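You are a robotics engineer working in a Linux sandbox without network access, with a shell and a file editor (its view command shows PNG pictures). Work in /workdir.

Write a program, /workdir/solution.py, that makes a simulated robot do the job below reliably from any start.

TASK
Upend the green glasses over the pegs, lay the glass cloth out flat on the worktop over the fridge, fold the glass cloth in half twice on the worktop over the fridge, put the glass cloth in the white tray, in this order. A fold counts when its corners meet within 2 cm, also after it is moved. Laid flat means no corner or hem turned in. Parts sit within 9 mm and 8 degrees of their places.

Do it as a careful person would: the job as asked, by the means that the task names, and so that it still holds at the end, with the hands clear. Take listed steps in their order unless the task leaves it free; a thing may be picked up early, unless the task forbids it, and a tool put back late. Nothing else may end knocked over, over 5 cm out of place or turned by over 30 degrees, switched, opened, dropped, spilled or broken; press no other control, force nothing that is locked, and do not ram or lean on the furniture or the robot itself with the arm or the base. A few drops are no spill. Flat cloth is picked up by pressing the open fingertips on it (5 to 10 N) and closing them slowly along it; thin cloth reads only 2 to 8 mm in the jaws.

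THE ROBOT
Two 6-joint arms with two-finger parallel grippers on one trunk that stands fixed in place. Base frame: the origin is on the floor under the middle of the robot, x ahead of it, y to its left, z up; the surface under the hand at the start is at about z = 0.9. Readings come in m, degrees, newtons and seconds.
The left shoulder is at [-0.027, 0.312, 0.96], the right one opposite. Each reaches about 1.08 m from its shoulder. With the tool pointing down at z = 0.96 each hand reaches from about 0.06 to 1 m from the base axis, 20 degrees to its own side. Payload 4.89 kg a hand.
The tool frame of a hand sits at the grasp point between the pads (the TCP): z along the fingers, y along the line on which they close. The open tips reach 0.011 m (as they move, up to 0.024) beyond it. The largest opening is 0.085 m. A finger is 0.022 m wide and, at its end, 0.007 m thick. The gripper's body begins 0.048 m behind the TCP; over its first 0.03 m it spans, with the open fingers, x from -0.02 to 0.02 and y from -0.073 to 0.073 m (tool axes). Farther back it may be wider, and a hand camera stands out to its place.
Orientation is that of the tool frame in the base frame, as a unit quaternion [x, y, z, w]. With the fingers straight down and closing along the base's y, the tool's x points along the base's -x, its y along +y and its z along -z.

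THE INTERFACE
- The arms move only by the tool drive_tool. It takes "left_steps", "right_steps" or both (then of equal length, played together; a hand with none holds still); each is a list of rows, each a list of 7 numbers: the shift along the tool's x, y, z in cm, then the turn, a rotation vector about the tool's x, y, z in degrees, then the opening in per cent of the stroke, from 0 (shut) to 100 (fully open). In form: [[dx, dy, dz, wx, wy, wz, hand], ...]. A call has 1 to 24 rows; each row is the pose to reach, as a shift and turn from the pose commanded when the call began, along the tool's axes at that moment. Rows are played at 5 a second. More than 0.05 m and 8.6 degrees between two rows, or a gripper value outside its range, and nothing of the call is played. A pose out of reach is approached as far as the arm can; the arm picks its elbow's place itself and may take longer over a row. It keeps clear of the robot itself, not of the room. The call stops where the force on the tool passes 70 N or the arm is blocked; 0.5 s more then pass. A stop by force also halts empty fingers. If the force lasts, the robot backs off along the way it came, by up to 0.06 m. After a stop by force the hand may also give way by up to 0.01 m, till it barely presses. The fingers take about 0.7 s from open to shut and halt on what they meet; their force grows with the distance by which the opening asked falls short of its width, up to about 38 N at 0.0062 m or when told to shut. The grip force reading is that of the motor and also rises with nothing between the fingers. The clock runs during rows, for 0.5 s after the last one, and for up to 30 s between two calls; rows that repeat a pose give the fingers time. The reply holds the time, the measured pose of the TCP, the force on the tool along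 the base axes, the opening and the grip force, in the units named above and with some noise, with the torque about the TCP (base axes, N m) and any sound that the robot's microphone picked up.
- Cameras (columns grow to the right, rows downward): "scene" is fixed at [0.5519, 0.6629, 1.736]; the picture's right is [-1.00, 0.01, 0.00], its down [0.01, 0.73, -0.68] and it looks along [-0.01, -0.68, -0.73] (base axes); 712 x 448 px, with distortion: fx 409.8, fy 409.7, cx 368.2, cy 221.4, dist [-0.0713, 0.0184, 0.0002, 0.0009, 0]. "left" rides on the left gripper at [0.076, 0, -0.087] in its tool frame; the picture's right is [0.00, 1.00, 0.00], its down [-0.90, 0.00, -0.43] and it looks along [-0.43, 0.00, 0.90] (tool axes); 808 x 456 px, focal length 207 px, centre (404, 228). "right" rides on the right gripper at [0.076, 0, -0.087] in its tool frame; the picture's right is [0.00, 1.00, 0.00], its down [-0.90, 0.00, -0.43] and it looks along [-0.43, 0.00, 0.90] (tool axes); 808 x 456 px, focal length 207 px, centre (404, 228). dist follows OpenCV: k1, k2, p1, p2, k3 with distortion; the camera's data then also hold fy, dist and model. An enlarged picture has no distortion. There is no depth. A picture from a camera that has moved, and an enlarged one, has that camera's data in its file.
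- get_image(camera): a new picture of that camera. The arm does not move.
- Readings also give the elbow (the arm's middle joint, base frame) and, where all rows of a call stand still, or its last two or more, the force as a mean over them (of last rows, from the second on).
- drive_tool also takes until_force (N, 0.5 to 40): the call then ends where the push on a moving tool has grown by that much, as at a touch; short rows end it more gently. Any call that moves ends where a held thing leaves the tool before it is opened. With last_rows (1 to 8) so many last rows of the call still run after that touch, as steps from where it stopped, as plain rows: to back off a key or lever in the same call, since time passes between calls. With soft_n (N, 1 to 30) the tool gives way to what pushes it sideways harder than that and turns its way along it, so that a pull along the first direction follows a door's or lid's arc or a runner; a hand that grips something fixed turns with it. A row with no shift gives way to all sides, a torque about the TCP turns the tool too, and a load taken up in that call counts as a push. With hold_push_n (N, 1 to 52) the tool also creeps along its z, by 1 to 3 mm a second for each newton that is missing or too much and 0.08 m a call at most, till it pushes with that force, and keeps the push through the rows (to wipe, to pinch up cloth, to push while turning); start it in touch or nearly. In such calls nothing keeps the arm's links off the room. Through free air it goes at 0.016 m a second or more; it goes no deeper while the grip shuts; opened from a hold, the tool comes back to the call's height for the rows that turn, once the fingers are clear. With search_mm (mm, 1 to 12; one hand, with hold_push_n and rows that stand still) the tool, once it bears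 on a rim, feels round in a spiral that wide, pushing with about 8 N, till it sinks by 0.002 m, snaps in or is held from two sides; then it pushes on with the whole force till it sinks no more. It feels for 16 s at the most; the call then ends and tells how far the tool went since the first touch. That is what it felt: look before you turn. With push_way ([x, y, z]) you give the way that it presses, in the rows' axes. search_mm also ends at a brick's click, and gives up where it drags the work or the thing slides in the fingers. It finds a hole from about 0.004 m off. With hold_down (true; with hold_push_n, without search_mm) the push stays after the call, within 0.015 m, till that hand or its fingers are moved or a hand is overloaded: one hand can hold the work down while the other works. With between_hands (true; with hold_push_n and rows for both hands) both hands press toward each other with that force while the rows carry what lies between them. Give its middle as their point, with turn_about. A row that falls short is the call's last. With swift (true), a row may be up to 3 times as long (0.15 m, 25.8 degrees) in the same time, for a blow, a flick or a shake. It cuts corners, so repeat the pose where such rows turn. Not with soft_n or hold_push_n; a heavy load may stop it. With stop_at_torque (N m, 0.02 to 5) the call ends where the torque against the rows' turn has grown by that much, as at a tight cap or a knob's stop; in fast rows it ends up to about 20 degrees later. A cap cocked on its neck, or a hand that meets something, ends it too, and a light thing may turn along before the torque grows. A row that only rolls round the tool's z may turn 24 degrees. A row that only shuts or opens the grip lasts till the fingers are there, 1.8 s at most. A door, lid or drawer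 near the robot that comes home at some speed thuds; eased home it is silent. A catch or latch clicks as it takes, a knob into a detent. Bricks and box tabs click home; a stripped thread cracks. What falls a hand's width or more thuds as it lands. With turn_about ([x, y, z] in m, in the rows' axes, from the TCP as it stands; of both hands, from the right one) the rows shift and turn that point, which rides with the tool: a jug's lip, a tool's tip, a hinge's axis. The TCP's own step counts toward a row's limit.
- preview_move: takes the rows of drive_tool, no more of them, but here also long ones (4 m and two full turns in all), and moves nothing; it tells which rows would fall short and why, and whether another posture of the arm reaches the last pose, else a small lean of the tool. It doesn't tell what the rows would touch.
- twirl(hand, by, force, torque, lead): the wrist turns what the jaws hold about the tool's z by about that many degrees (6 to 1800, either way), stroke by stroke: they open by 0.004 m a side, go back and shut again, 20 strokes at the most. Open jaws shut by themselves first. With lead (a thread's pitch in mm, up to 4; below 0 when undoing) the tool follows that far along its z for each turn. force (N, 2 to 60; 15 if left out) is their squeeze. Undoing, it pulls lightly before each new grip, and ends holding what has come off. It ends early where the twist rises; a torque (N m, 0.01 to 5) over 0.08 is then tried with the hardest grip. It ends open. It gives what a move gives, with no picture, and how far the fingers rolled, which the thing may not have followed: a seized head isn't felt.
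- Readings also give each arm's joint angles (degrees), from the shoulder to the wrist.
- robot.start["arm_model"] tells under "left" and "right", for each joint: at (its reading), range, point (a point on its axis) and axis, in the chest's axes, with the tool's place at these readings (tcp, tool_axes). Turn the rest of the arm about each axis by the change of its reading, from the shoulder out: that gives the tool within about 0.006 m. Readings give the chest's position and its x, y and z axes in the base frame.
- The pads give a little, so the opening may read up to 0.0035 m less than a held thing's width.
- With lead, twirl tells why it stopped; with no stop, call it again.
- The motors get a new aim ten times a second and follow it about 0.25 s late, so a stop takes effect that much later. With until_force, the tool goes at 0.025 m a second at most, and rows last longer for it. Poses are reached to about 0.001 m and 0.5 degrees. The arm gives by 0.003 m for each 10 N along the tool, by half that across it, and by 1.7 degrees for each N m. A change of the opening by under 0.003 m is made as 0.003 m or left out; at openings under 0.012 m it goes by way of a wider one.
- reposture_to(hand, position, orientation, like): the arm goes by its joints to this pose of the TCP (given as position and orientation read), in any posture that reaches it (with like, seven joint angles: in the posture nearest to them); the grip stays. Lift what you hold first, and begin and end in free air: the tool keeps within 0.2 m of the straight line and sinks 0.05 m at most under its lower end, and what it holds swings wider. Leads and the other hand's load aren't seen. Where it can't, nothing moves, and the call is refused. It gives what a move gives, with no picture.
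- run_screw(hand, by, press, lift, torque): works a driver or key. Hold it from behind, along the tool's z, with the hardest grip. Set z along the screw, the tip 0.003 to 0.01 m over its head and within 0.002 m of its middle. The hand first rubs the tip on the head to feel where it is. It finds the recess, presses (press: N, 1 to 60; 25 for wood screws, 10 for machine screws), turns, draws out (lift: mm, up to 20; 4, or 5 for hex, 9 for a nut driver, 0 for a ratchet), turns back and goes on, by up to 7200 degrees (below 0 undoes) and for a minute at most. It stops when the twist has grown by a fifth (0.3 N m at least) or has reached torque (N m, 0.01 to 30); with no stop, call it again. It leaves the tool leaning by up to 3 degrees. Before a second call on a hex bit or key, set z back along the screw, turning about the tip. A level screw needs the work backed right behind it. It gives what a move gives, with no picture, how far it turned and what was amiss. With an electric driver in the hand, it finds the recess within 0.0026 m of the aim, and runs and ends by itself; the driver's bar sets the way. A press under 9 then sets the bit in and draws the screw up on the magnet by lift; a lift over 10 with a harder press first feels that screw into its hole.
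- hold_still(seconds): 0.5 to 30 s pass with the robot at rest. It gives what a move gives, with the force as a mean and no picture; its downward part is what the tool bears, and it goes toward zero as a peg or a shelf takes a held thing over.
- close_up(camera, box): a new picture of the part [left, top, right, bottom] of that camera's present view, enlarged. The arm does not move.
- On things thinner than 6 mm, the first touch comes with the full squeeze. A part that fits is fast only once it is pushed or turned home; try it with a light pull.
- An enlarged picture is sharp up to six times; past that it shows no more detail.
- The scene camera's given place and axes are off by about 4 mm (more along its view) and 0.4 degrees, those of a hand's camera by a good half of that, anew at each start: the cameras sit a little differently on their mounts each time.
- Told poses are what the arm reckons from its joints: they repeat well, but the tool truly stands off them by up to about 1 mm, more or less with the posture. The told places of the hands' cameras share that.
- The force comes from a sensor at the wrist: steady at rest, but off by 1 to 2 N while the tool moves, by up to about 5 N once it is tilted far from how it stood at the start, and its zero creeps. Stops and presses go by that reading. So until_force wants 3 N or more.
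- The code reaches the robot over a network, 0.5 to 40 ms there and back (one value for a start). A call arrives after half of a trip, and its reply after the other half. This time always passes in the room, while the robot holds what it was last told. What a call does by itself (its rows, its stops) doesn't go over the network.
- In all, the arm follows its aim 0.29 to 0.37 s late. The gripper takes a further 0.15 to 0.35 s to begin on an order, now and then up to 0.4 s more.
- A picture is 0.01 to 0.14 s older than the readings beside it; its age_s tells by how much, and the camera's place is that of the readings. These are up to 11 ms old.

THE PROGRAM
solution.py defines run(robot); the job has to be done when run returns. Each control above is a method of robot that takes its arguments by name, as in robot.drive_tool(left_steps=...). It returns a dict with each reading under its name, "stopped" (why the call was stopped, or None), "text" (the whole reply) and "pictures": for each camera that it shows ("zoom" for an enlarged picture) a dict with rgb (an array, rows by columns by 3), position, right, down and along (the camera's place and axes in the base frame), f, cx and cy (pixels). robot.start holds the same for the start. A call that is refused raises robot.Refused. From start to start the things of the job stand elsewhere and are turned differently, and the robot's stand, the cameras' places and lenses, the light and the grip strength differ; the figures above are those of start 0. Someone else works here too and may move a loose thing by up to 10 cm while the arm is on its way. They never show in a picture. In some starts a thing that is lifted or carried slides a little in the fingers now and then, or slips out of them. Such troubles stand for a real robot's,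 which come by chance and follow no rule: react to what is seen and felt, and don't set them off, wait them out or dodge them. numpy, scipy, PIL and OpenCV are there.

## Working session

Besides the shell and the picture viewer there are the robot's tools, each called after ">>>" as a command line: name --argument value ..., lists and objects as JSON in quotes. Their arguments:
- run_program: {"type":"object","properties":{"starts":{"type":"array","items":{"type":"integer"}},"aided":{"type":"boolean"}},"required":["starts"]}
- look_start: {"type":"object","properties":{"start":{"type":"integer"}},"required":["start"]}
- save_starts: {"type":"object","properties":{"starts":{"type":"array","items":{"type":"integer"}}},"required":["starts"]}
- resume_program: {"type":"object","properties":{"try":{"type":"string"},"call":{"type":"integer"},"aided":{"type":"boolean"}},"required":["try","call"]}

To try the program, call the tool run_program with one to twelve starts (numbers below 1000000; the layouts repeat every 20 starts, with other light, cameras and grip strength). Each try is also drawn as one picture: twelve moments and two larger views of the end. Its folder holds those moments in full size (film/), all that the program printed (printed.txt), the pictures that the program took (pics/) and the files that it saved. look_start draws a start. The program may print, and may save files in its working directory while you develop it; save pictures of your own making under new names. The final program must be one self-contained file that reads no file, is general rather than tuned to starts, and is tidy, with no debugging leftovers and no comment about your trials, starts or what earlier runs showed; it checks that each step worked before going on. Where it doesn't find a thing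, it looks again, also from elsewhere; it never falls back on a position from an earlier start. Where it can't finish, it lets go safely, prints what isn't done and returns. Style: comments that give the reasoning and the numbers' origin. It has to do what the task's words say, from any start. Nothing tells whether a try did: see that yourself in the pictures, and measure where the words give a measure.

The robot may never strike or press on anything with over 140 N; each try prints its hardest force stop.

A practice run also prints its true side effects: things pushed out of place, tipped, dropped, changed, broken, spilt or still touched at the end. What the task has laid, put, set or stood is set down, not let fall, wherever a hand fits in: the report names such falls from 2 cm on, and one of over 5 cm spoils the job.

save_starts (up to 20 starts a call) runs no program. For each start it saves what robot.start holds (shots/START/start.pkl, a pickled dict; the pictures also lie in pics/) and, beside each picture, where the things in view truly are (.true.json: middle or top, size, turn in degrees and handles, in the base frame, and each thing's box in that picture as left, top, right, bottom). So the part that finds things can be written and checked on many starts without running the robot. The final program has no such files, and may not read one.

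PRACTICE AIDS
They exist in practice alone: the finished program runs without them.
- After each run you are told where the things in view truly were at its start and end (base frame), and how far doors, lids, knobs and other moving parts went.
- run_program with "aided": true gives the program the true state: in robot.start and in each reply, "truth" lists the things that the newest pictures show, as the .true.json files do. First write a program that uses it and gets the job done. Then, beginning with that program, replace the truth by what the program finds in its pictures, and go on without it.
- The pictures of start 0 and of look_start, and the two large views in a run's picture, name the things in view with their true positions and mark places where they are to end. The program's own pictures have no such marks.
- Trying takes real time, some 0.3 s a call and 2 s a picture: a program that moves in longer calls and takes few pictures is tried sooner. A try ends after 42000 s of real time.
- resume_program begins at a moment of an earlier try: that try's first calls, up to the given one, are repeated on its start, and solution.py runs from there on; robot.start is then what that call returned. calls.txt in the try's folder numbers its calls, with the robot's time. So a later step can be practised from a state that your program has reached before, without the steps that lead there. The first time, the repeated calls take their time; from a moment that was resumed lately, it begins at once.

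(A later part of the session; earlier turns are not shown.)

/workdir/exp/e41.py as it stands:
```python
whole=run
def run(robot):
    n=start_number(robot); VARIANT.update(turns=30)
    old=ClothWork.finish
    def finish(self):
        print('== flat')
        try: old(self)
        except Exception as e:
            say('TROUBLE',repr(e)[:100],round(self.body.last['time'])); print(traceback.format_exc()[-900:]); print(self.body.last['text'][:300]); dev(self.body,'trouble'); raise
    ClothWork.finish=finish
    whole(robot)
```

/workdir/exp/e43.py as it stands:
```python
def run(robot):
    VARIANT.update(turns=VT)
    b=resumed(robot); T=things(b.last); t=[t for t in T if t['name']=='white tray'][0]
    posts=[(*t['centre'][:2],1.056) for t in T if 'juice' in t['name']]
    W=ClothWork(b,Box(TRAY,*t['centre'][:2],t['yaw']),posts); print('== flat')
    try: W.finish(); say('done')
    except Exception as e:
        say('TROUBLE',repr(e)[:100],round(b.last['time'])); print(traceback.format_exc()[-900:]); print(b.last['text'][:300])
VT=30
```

View /workdir/v/a.png

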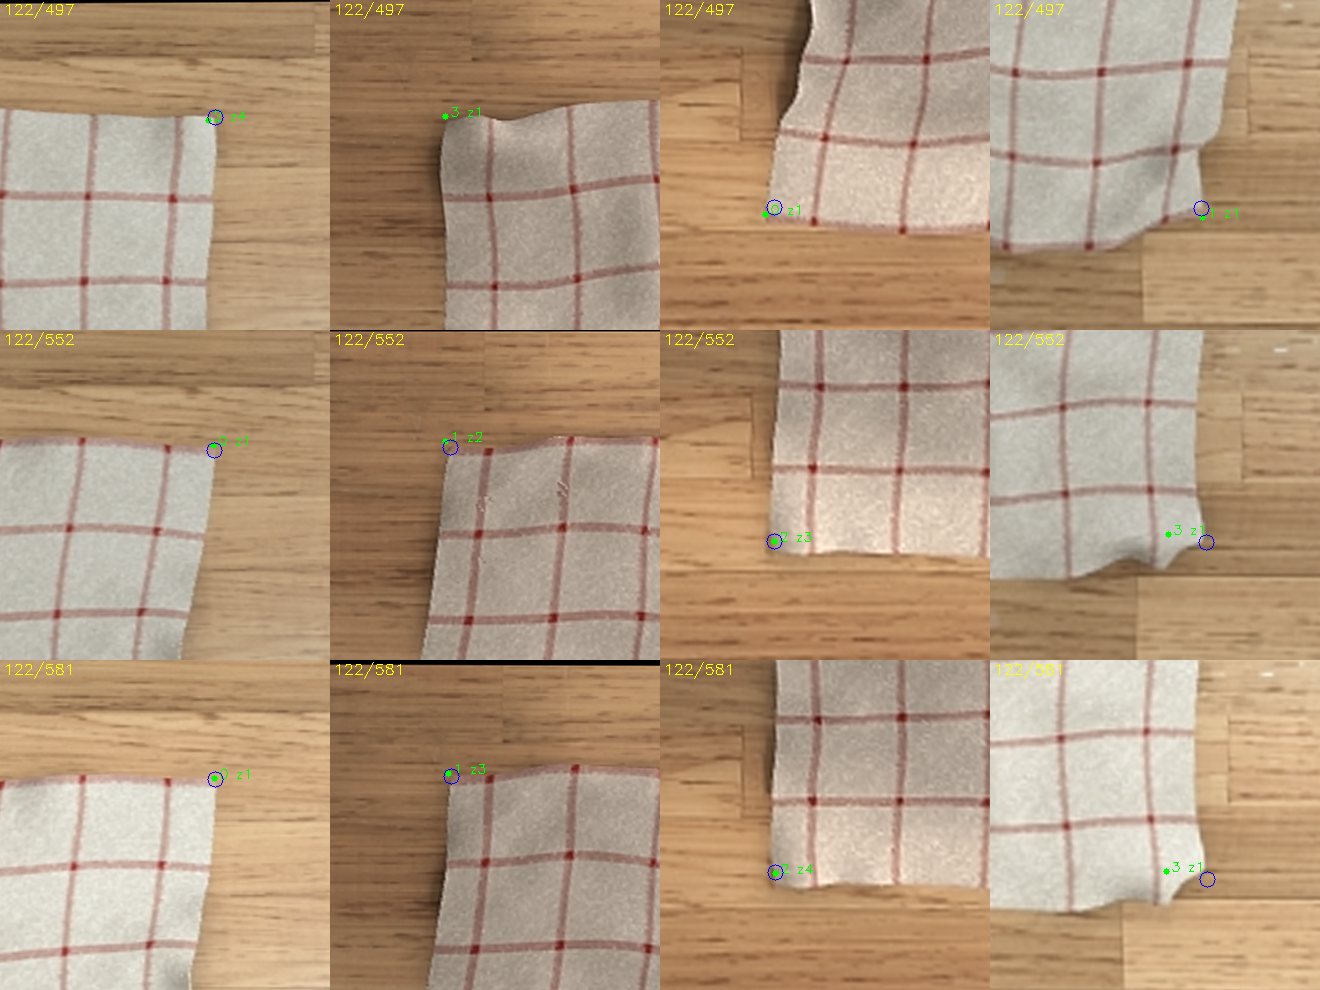

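```bash
cd /workdir && ls && wc -l src/*.py exp/dev.py exp/e41.py exp/e43.py && cat final.sh m.sh && cat src/a_core.py
```

```text
__pycache__
ed.py
exp
final.sh
gl.py
lg.sh
m.sh
mk.sh
mont.py
pics
runs
sh.sh
shots
show.sh
solution.py
src
src_037
src_041
src_045
src_050
src_051
src_053
src_054
src_055
src_056
src_057
start0
t_a.py
t_c.py
t_corner.py
t_dry.py
t_dry2.py
t_dry3.py
t_dry4.py
t_dry5.py
t_f.py
t_f2.py
t_free.py
t_g.py
t_g2.py
t_gl.py
t_hand.py
t_ik.py
t_ik2.py
t_j.py
t_j2.py
t_j3.py
t_j4.py
t_j5.py
t_j6.py
t_j7.py
t_j8.py
t_j9.py
t_k.py
t_k2.py
t_k3.py
t_k4.py
t_k5.py
t_l.py
t_m.py
t_o.py
t_p2.py
t_pair.py
t_pics.py
t_plan.py
t_r.py
t_r2.py
t_s.py
t_sh.py
t_sl.py
t_sp.py
t_tab.py
t_tip.py
t_tray.py
t_two.py
t_v.py
t_w.py
t_w2.py
t_w3.py
t_w4.py
t_w5.py
t_w6.py
t_w7.py
t_x1.py
t_x2.py
t_x3.py
t_x4.py
t_x5.py
t_x6.py
t_y1.py
t_y2.py
t_y3.py
t_y4.py
t_y5.py
t_y6.py
t_y7.py
t_z1.py
t_z2.py
t_z3.py
t_z4.py
t_z5.py
t_z6.py
t_z7.py
t_z8.py
tools.py
v
   374 src/a_core.py
    79 src/b_room.py
   409 src/c_sight.py
   280 src/d_glass.py
   664 src/e_cloth.py
    18 src/f_run.py
    48 exp/dev.py
    11 exp/e41.py
     9 exp/e43.py
  1892 total
#!/bin/bash
cd /workdir; cat src/*.py | grep -v '# dev$' | sed 's/except Trouble as trouble:  # quiet/except Trouble:/' > solution.py; python -m pyflakes solution.py 2>/dev/null; grep -n 'VARIANT\|dev(' solution.py; wc -l solution.py
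#!/bin/bash
cd /workdir; ./mk.sh exp/dev.py "$@"
"""Upend the glasses over the pegs; lay the cloth flat, fold it twice and put it in the tray.

Everything is found in the hand cameras' pictures. Lengths are in metres, angles in degrees, places in the base frame.
"""
import contextlib
import functools
import itertools
import math

import cv2
import numpy as np
from scipy import ndimage, optimize
from scipy.spatial.transform import Rotation

SIDES = ("left", "right")
X, Y, Z = np.eye(3)
STROKE = 0.085
RING = np.array([(math.cos(a), math.sin(a)) for a in np.radians(np.arange(0, 360, 10))])


class Trouble(Exception):
    """A step that did not work."""


def unit(v):
    v = np.asarray(v, float)
    return v / (np.linalg.norm(v) + 1e-12)


def norm(v):
    return float(np.linalg.norm(v))


def at(xy, z):
    return np.array([xy[0], xy[1], z], float)


def heading(degrees):
    return np.array([math.cos(math.radians(degrees)), math.sin(math.radians(degrees)), 0.0])


def bearing(v):
    return math.degrees(math.atan2(v[1], v[0]))


def wrapped(degrees):
    return (degrees + 180) % 360 - 180


def spin(axis, degrees):
    return Rotation.from_rotvec(unit(axis) * math.radians(degrees)).as_matrix()


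def down(yaw=0.0, lean=0.0):
    """Tool axes with the fingers down, their tips leaning by `lean` toward the heading `yaw`.

    The jaws close level and across that heading; the camera is on the side away from it.
    """
    return spin(Z, yaw) @ spin(Y, -lean) @ np.diag([-1.0, 1.0, -1.0])


def turned(R, v):
    return np.einsum("...ij,...j->...i", R, v)


class Pose:
    """A place p and axes R (columns x, y, z), or a stack of them."""

    def __init__(self, p, R):
        self.p, self.R = np.array(p, float), np.array(R, float)

    def __matmul__(self, other):
        return Pose(self.p + turned(self.R, other.p), self.R @ other.R)

    def __getitem__(self, index):
        return Pose(self.p[index], self.R[index])

    def inverse(self):
        return Pose(-self.R.T @ self.p, self.R.T)

    def shifted(self, by):
        return Pose(self.p + by, self.R)

    def back(self, by):
        return Pose(self.p - by * self.R[..., 2], self.R)

    def turn_to(self, other):
        return Rotation.from_matrix(np.swapaxes(self.R, -1, -2) @ other.R).as_rotvec()

    def toward(self, other, share):
        turn = Rotation.from_rotvec(self.turn_to(other) * share).as_matrix()
        return Pose(self.p + share * (other.p - self.p), self.R @ turn)


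def stack(poses):
    return Pose([pose.p for pose in poses], [pose.R for pose in poses])


def tip(opening):
    """How far the fingertips reach beyond the TCP: they swing on 57 mm links, 11 mm open, 24 mm shut."""
    return math.sqrt(0.057 ** 2 - (opening / 2 - 0.0055) ** 2) - 0.0324


def fingertips_at(place, R, opening=0.0):
    """The pose of the TCP that puts the middle between the fingertips there."""
    return Pose(place - tip(opening) * R[:, 2], R)


def hand_balls(opening):
    """Balls (x, y, z, radius; tool axes) that cover a hand, after its outline in the other hand's camera."""
    end, half = tip(opening), opening / 2
    balls = [(0, 0, z, 0.042) for z in (-0.125, -0.16, -0.2, -0.24, -0.27)]          # body and wrist
    balls += [(0.083, 0, -0.1, 0.022), (0.055, 0, -0.113, 0.012)]                     # camera on its stalk
    for s in (-1, 1):
        balls += [(x, s * (half + 0.0065), end - z, 0.0075) for x in (-0.0045, 0.0045)
                  for z in (0.006, 0.016, 0.026, 0.036)]                              # finger
        balls += [(x, s * (half + 0.003), end - 0.046, 0.01) for x in (-0.01, 0.01)]  # inner link
        knuckle, root = np.array([0, s * (half + 0.02), end - 0.05]), np.array([0, s * 0.06, end - 0.093])
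        balls += [(*(knuckle + t * (root - knuckle)), 0.014) for t in (0, 0.33, 0.67, 1)]
        balls += [(0, s * 0.015, -0.068, 0.024), (0, s * 0.02, -0.09, 0.025)]         # palm
        balls += [(-0.043, s * 0.006, -0.097, 0.019)]                                 # box at the back
    return np.array(balls)


class Arm:
    """Kinematics of one arm, from the model that the robot tells; all of it works on stacks."""

    def __init__(self, model, chest):
        self.used = [i for i, axis in enumerate(model["axis"]) if norm(axis) > 0.5]
        self.zero = np.radians(model["at"])[self.used]
        self.limits = np.radians(model["range"])[self.used]
        self.axes = np.array([unit(chest.R @ model["axis"][i]) for i in self.used])
        self.points = np.array([chest.p + chest.R @ model["point"][i] for i in self.used])
        tool_axes = Rotation.from_matrix(np.array(model["tool_axes"]).T).as_matrix()
        self.tool = chest @ Pose(model["tcp"], tool_axes)

    def forward(self, q):
        """The tool's pose, and each joint's point and axis, at the joint angles q (n by 6)."""
        link = Pose(np.zeros((len(q), 3)), np.tile(np.eye(3), (len(q), 1, 1)))
        points, axes = [], []
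        for point, axis, angle in zip(self.points, self.axes, (q - self.zero).T):
            points.append(link.p + link.R @ point)
            axes.append(link.R @ axis)
            R = link.R @ Rotation.from_rotvec(angle[:, None] * axis).as_matrix()
            link = Pose(points[-1] - R @ point, R)
        return link @ self.tool, np.stack(points, 1), np.stack(axes, 1)

    def solve(self, pose, q):
        """Joint angles for the poses, by Newton's method from the nearby angles q, and which are sound.

        Sound means reached, 8 degrees inside the joints' ranges, and 15 degrees off the straight
        elbow and the straight wrist, where the arm would have to whip round.
        """
        for _ in range(12):
            tool, points, axes = self.forward(q)
            error = np.c_[pose.p - tool.p, turned(tool.R, tool.turn_to(pose))]
            reached = np.abs(error).max(1) < 5e-4
            if reached.all():
                break
            Jt = np.concatenate([np.cross(axes, tool.p[:, None] - points), axes], 2)
            step = turned(Jt, np.linalg.solve(np.swapaxes(Jt, 1, 2) @ Jt + 1e-5 * np.eye(6), error[..., None])[..., 0])
            q = q + step * np.minimum(1.0, 0.4 / (np.abs(step).max(1, keepdims=True) + 1e-9))
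        inside = np.minimum(q - self.limits[:, 0], self.limits[:, 1] - q).min(1) > math.radians(8)
        bent = (q[:, 2] > math.radians(15)) & (np.abs(np.sin(q[:, 4])) > math.sin(math.radians(15)))
        return q, reached & inside & bent

    def balls(self, q, opening):
        """Middles (n by m by 3) and radii of balls that cover the hand, the wrist and the forearm."""
        tool, points, _ = self.forward(q)
        hand = hand_balls(opening)
        elbow, wrist, side_wrist = points[:, 2], points[:, 3], points[:, 4]
        arm = [elbow + t * (wrist - elbow) for t in (0, 0.33, 0.67, 1)] + [(wrist + side_wrist) / 2, side_wrist]
        middles = tool.p[:, None] + np.einsum("nij,mj->nmi", tool.R, hand[:, :3])
        return np.concatenate([middles, np.stack(arm, 1)], 1), np.r_[hand[:, 3], 0.075, 0.05, 0.05, 0.06, 0.055, 0.06]

    def trace(self, legs, q, opening, steps=6):
        """Follow straight legs from the angles q: whether each way is sound, its end angles and its balls."""
        count = len(legs[-1].p)
        q = np.tile(q, (count, 1)) if q.ndim == 1 else q
        here, sound, swept = self.forward(q)[0], np.ones(count, bool), []
        for goal in legs:
            for share in np.arange(1, steps + 1) / steps:
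                q, good = self.solve(here.toward(goal, share), q)
                sound &= good
                swept.append(self.balls(q, opening))
            here = goal
        return sound, q, (np.concatenate([m for m, _ in swept], 1), np.concatenate([r for _, r in swept]))


class Picture:
    """A picture with its camera: from the room to pixels and back."""

    def __init__(self, data):
        self.rgb = np.ascontiguousarray(data["rgb"])
        self.p = np.array(data["position"], float)
        self.R = np.array([unit(data[k]) for k in ("right", "down", "along")]).T
        self.K = np.array([[data["f"], 0, data["cx"]], [0, data.get("fy", data["f"]), data["cy"]], [0, 0, 1.0]])
        self.dist = np.array(data.get("dist", np.zeros(5)), float)
        self.hidden = np.zeros(self.rgb.shape[:2], bool)

    def tones(self):
        """Brightness, yellowness and redness as logarithms, so that shadows leave the last two alone."""
        red, green, blue = np.log(cv2.GaussianBlur(self.rgb.astype(np.float32), (0, 0), 0.8) + 4).transpose(2, 0, 1)
        return green, green - blue, red - green

    def hide(self, middles, radii):
        """Mark what lies behind these balls."""
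        mask = self.hidden.astype(np.uint8)
        for middle, radius in zip(middles, radii):
            ray = middle - self.p
            side = unit(np.cross(ray, self.R[:, 0]))
            rim = middle + radius * (RING[:, :1] * side + RING[:, 1:] * unit(np.cross(ray, side)))
            if ((rim - self.p) @ self.R[:, 2]).min() > 0.005:
                cv2.fillConvexPoly(mask, np.round(self.pixels(rim)).astype(np.int32), 1)
        self.hidden = mask > 0

    def pixels(self, points):
        c = (np.asarray(points, float) - self.p) @ self.R
        depth = np.maximum(c[..., 2], 1e-3)
        x, y = c[..., 0] / depth, c[..., 1] / depth
        if self.dist.any():
            k1, k2, p1, p2, k3 = self.dist[:5]
            r2 = np.minimum(x * x + y * y, 2.0)
            k = 1 + r2 * (k1 + r2 * (k2 + r2 * k3))
            x, y = x * k + 2 * p1 * x * y + p2 * (r2 + 2 * x * x), y * k + p1 * (r2 + 2 * y * y) + 2 * p2 * x * y
        return np.stack([x * self.K[0, 0] + self.K[0, 2], y * self.K[1, 1] + self.K[1, 2]], -1)

    def sample(self, image, xy, z):
        """A picture-sized image at a raster of places on the level z; NaN where they are not seen."""
        pixels = self.pixels(np.concatenate([xy, np.full(xy.shape[:2] + (1,), z)], -1)).astype(np.float32)
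        image = np.where(self.hidden, np.nan, image).astype(np.float32)
        return cv2.remap(image, pixels[..., 0], pixels[..., 1], cv2.INTER_LINEAR, borderValue=np.nan)

    def rays(self, pixels):
        flat = cv2.undistortPoints(np.asarray(pixels, float).reshape(-1, 1, 2), self.K, self.dist).reshape(-1, 2)
        return np.c_[flat, np.ones(len(flat))] @ self.R.T

    def on_level(self, pixels, z):
        rays = self.rays(pixels)
        return self.p + rays * ((z - self.p[2]) / rays[:, 2:])


class Body:
    """The robot's controls in terms of poses in the base frame."""

    def __init__(self, robot):
        self.robot = robot
        self.last = robot.start
        chest = Pose(robot.start["chest position"], np.array(robot.start["chest axes"]).T)
        self.arms = {s: Arm(robot.start["arm_model"][s], chest) for s in SIDES}
        self.aim = {s: self.pose(s) for s in SIDES}
        self.opening = {s: min(STROKE, self.width(s)) for s in SIDES}

    def pose(self, side):
        return Pose(self.last[side + "_position"], Rotation.from_quat(self.last[side + "_orientation"]).as_matrix())

    def fingertips(self, side):
        return self.pose(side).back(-tip(min(STROKE, self.width(side)))).p

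    def joints(self, side):
        return np.radians(self.last[side + "_joint angles"])[self.arms[side].used]

    def width(self, side):
        return self.last[side + "_width"]

    def force(self, side):
        return np.array(self.last[side + "_contact_force"])

    def note(self, reply):
        self.last = {**self.last, **reply}
        return reply

    def rows(self, side, track):
        origin = self.aim[side]
        return [[*map(float, 100 * origin.R.T @ (pose.p - origin.p)), *map(float, np.degrees(origin.turn_to(pose))),
                 float(np.clip(100 * opening / STROKE, 0, 100))] for pose, opening in track]

    def play(self, tracks, **options):
        """Play rows of (pose, opening) for one or both hands; tells why it stopped, or None."""
        count = max(len(t) for t in tracks.values())
        for first in range(0, count, 24):
            rows, ends = {}, {}
            for side, track in tracks.items():
                part = [track[min(i, len(track) - 1)] for i in range(first, min(first + 24, count))]
                rows[side + "_steps"], ends[side] = self.rows(side, part), part[-1]
            try:
                stopped = self.note(self.robot.drive_tool(**rows, **options))["stopped"]
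            except self.robot.Refused as refusal:
                return "refused: %s" % refusal
            for side, (pose, opening) in ends.items():
                now = self.pose(side)
                # A loaded arm gives by a few millimetres; more than this means that it fell short.
                short = norm(now.p - pose.p) > 0.012 or norm(now.turn_to(pose)) > math.radians(4)
                if short and not options:
                    stopped = stopped or "the %s hand fell short" % side
                self.opening[side] = opening
                self.aim[side] = now if stopped or options else pose
            if stopped:
                return stopped
        return None

    def tracks(self, ways, step=0.04, turn=7.5, settle=1):
        """Rows along straight legs through the given poses, the hands keeping pace leg by leg."""
        tracks = {s: [] for s in ways}
        here = {s: self.aim[s] for s in ways}
        for leg in range(max(len(w) for w in ways.values())):
            goal = {s: w[min(leg, len(w) - 1)] for s, w in ways.items()}
            n = max(max(norm(goal[s].p - here[s].p) / step, math.degrees(norm(here[s].turn_to(goal[s]))) / turn)
                    for s in ways)
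            n = max(1, math.ceil(n))
            for s in ways:
                tracks[s] += [(here[s].toward(goal[s], (i + 1) / n), self.opening[s]) for i in range(n)]
            here = goal
        return {s: t + t[-1:] * settle for s, t in tracks.items()}

    def go(self, step=0.04, turn=7.5, **ways):
        """A move that has to run to its end. It goes on when something drops from a hand: the caller checks its hold."""
        tracks = self.tracks({s: w if isinstance(w, list) else [w] for s, w in ways.items()}, step, turn)
        for _ in range(3):
            stopped = self.play(tracks)
            if not stopped:
                return
            if "left the tool" not in stopped:
                break
            off = [[norm(pose.p - self.aim[s].p) + 0.3 * norm(pose.turn_to(self.aim[s])) for pose, _ in track]
                   for s, track in tracks.items()]
            tracks = {s: track[np.sum(off, 0).argmin():] for s, track in tracks.items()}
        raise Trouble(stopped)

    def in_reach(self, ways, opening):
        """The robot's own verdict on these ways; it also knows how near it lets its arms come to each other."""
        rows = {side + "_steps": self.rows(side, [(pose, opening) for pose in way]) for side, way in ways.items()}
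        try:
            return "every row is in reach" in self.robot.preview_move(**rows)["text"]
        except self.robot.Refused:
            return False

    def room(self, ways, opening, posts):
        """The least gap between the arms, and from them to the walls and posts, on these ways; -1 if out of reach."""
        count, swept = max(map(len, ways.values())), []
        for side in SIDES:
            way = ways.get(side, [self.aim[side]])
            legs = [stack([way[min(i, len(way) - 1)]]) for i in range(count)]
            sound, _, (middles, radii) = self.arms[side].trace(legs, self.joints(side), opening, steps=4)
            if not sound[0]:
                return -1.0
            swept.append((middles.reshape(4 * count, -1, 3), radii.reshape(4 * count, -1)))
        (left, left_radii), (right, right_radii) = swept
        between = np.linalg.norm(left[:, :, None] - right[:, None], axis=-1) - left_radii[..., None] - right_radii[:, None]
        return min([between.min()] + [wall_gap(balls).min() for balls in swept]
                   + [post_gap(balls, np.array(post), post[2]).min() for balls in swept for post in posts])

    def jaws(self, rows=3, **openings):
        return self.play({s: [(self.aim[s], w)] * rows for s, w in openings.items()})

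    def look(self, side, box=None):
        """A picture from a hand's camera, enlarged if a box is given, with the hands masked out."""
        if box is None:
            data = self.note(self.robot.get_image(camera=side))["pictures"][side]
        else:
            data = self.note(self.robot.close_up(camera=side, box=[int(v) for v in box]))["pictures"]["zoom"]
        picture = Picture(data)
        for hand_side in SIDES:
            hand, balls = self.pose(hand_side), hand_balls(min(STROKE, self.width(hand_side)))
            picture.hide(hand.p + balls[:, :3] @ hand.R.T, balls[:, 3] + 0.006)
        return picture

    def look_at(self, side, xy):
        """A picture enlarged four times round a place on the worktop."""
        whole = self.look(side)
        half = np.array(whole.rgb.shape[1::-1]) / 8
        middle = np.clip(whole.pixels(at(xy, TABLE)), half, 7 * half)
        return self.look(side, [*(middle - half), *(middle + half)])
```

```bash
cd /workdir && cat src/b_room.py src/f_run.py exp/dev.py exp/e41.py exp/e43.py
```

```text
# The fixed kitchen, measured in the hand cameras' pictures.
TABLE = 0.9
FRONT_EDGE, BACK_WALL, SIDE_WALL = 0.298, 1.08, -0.60

# The things' sizes, measured the same way.
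GLASS_RADIUS, RIM_RADIUS, GLASS_HEIGHT = 0.024, 0.0232, 0.14
BOARD_TOP, PEG_TOP, TRAY_TOP = TABLE + 0.016, TABLE + 0.095, TABLE + 0.03
BOARD, TRAY = (0.36, 0.08, BOARD_TOP, TABLE), (0.265, 0.2, TRAY_TOP, TABLE + 0.007)
PEG_STEPS = 0.07 * np.arange(-2, 3)

# 17 mm below a glass's end the pads lie on it in full and the links above them still clear it.
GRIP_DEPTH = 0.017
# At this height a held glass clears the glasses on the pegs by 2 cm.
CARRY = BOARD_TOP + 2 * GLASS_HEIGHT - GRIP_DEPTH + 0.02
HUB = np.array([0.55, -0.15, CARRY])
TAKE_OPENING, LEAVE_OPENING = 0.074, 0.06


def wall_gap(balls):
    """For each way, the least gap between its balls and the two walls."""
    middles, radii = balls
    return (np.minimum(middles[..., 1] - SIDE_WALL, BACK_WALL - middles[..., 0]) - radii).min(-1)


def post_gap(balls, xy, top, radius=GLASS_RADIUS):
    """For each way, the least gap between its balls and an upright cylinder on the worktop."""
    middles, radii = balls
    aside = np.maximum(np.linalg.norm(middles[..., :2] - xy[:2], axis=-1) - radius, 0)
    return (np.hypot(aside, np.maximum(middles[..., 2] - top, 0)) - radii).min(-1)


LEANS = 0, 15, 25, 35, 43, 50


class Approaches:
    """All the ways in which the right hand can come down on the top end of an upright glass."""

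    def __init__(self, arm, hub_joints, xy, top, opening, leans):
        self.angles = np.array([(yaw, lean) for lean in leans for yaw in range(-150, 151, 10)], float)
        hubs = stack([Pose(HUB, down(0, lean)) for _, lean in self.angles])
        over = stack([Pose(at(xy, CARRY), down(*angles)) for angles in self.angles])
        on = over.shifted((top - GRIP_DEPTH - CARRY) * Z)
        sound, q, swept = arm.trace([hubs, over, on], hub_joints, opening, steps=3)
        self.balls = arm.balls(q, opening)
        self.room = np.where(sound, wall_gap(swept), -1.0)
        self.gaps = {}

    def best(self, posts):
        """(merit, gap, yaw, lean) of the best way among the posts (x, y, top)."""
        for post in posts:
            if post not in self.gaps:
                self.gaps[post] = post_gap(self.balls, np.array(post), post[2])
        gap = np.min([self.room] + [self.gaps[post] for post in posts], axis=0)
        # A gap of 3 cm is ample; among ample ways the least twisted one wins.
        merit = -np.exp(-np.clip(gap, -0.1, 0.03) / 0.008) - np.abs(self.angles) @ [2e-4, 4e-4]
        i = int(np.argmax(merit))
        return merit[i], gap[i], *self.angles[i]


def plan_order(takes, puts, standing, pegs, others):
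    """Which glass to take next and which peg to put it on, so that all later steps keep room too.

    takes and puts hold the Approaches for the posts in standing and pegs; others are there throughout.
    """
    @functools.cache
    def search(glasses, free):
        if not glasses or not free:
            return 0.0, None
        filled = [pegs[j] for j in range(len(pegs)) if j not in free] + others
        options = []
        for i in glasses:
            posts = [standing[k] for k in glasses - {i}] + filled
            take = takes[i].best(posts)[0]
            options += [(take + puts[j].best(posts)[0] + search(glasses - {i}, free - {j})[0], (i, j)) for j in free]
        return max(options)

    return search(frozenset(range(len(standing))), frozenset(range(len(pegs))))[1]




def run(robot):
    body = Body(robot)
    glasses, cloth = GlassWork(body), None
    try:
        glasses.upend_all()
        cloth = ClothWork(body, find_tray([Picture(robot.start["pictures"]["right"])]), glasses.upended())
        cloth.finish()
        print("Done: the glasses are on the pegs and the folded cloth is in the tray.")
    except Trouble as trouble:
        # A glass has been put back where its step failed; cloth may still be in the fingers.
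        if cloth is not None:
            with contextlib.suppress(Trouble):
                cloth.put_down()
                cloth.withdraw()
        steps = ["upending the glasses", "laying the cloth flat and folding it", "the second fold", "putting the cloth in the tray"]
        print("Stopped, as %s. Not done: %s." % (trouble, "; ".join(steps[0 if cloth is None else cloth.layers.bit_length():])))


import pickle
np.set_printoptions(precision=3, suppress=True, linewidth=200)
def mm(p): return '('+','.join(f'{v*1000:.0f}' for v in p)+')'
def things(r):
    T=r.get('truth',[]); return T['things'] if isinstance(T,dict) else T
def dev(b,n='',crops=()):
    for s in crops: b.look(s,[264,160,544,318])
    if 'truth' in b.last: b.note(b.robot.get_image(camera='scene'))
    t=[t for t in things(b.last) if t['name']=='glass cloth']
    print(f"{b.last['time']:.0f} {n}",*[f"{s[0].upper()}{mm(b.fingertips(s)-TABLE*Z)}w{b.width(s)*1000:.1f}" for s in SIDES],*(['T',t[0]['lies_open'],*[mm(np.array(c)-TABLE*Z) for c in t[0]['own_corners']],gaps(t[0]['own_corners'])] if t else []))
def gaps(C):
    C=np.array(C); d=lambda i,j: round(1000*norm(C[i]-C[j]))
    return f"G {d(0,3)} {d(1,2)} all {max(d(i,j) for i in range(4) for j in range(i))}" if max(d(0,3),d(1,2))<100 else f"D {d(0,2)} {d(1,3)}"
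def peek(b,S,which=range(4)):
    for e in [S.ends[i] for i in which]:
        s='left' if e.p[1]>.04 else 'right'; u,v=S.pictures[SIDES.index(s)].pixels(at(e.p+.025*e.inward,TABLE))*500/808+SURVEY_BOXES[s][:2]
        u,v=np.clip(u,70,738),np.clip(v,40,416); b.look(s,[u-68,v-38,u+68,v+38])
def dev_sheet(b,S):
    print('   S',round(S.area/.44/.32,3),mm(S.sides),*[f"{mm(c.p)}{c.heading:.0f}{'L' if c.long_first else 'S'}{c.free*1000:.0f}" for c in S.corners]); dev(b,'survey')
def resumed(robot):
    if 'arm_model' not in robot.start:
        s=pickle.load(open('/workdir/shots/0/start.pkl','rb'))
        robot.start={**s,**robot.hold_still(seconds=0.5)}
    b=Body(robot); b.note(robot.get_image(camera='scene')); return b
class FakeTray:
    middle=np.array([.454,-.483]); yaw=-1
    def covers(s,xy,m): return (np.abs(xy[...,0]-.454)<.1325+m)&(np.abs(xy[...,1]+.483)<.1+m)
POSTS0=[(.817,-.118,1.056),(.838,-.186,1.056),(.862,-.252,1.056)]
import json,builtins
LOG=open('log.txt','w'); _tr=open('truth.jsonl','w')
def print(*a): builtins.print(*a,file=LOG,flush=True)
def say(*a): builtins.print(*a,flush=True); print(*a)
def dev_glass(b,n):
    T=things(b.last); _tr.write(json.dumps(dict(n=n,t=b.last['time'],things=[t for t in T if 'juice' in t['name'] or 'peg' in t['name'] or t['name']=='white tray'],L=[b.pose('left').p.tolist(),b.pose('left').R.tolist(),b.width('left')],R=[b.pose('right').p.tolist(),b.pose('right').R.tolist(),b.width('right')]))+'\n'); _tr.flush()
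    s='left' if n=='rolled' else 'right'; P=b.pose(s)
    G=sorted([t for t in T if 'juice' in t['name']],key=lambda t:norm(np.array(t['centre'])-P.p))
    print(f"{b.last['time']:.0f} {n} w {b.width('left')*1000:.0f} {b.width('right')*1000:.0f}",*([mm(P.R.T@(np.array(G[0]['centre'])-P.p)),'tilt',G[0]['tilt']] if G and n!='survey' else []))

import os,re
def start_number(robot):
    m=re.search(r'start(\d+)',os.getcwd()+' '+os.path.realpath('log.txt'))
    if m: return int(m.group(1))
    b=[t for t in things(robot.start) if t['name']=='peg board'][0]['centre']
    B=[[t for c in ('scene','right') for t in json.load(open(f'/workdir/shots/{s}/pics/000_{c}.true.json'))['things'] if t['name']=='peg board'][0]['centre'] for s in range(20)]
    return int(np.linalg.norm(np.array(B)-b,axis=1).argmin())
import traceback
whole=run
def run(robot):
    n=start_number(robot); VARIANT.update(turns=30)
    old=ClothWork.finish
    def finish(self):
        print('== flat')
        try: old(self)
        except Exception as e:
            say('TROUBLE',repr(e)[:100],round(self.body.last['time'])); print(traceback.format_exc()[-900:]); print(self.body.last['text'][:300]); dev(self.body,'trouble'); raise
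    ClothWork.finish=finish
    whole(robot)
def run(robot):
    VARIANT.update(turns=VT)
    b=resumed(robot); T=things(b.last); t=[t for t in T if t['name']=='white tray'][0]
    posts=[(*t['centre'][:2],1.056) for t in T if 'juice' in t['name']]
    W=ClothWork(b,Box(TRAY,*t['centre'][:2],t['yaw']),posts); print('== flat')
    try: W.finish(); say('done')
    except Exception as e:
        say('TROUBLE',repr(e)[:100],round(b.last['time'])); print(traceback.format_exc()[-900:]); print(b.last['text'][:300])
VT=30
```

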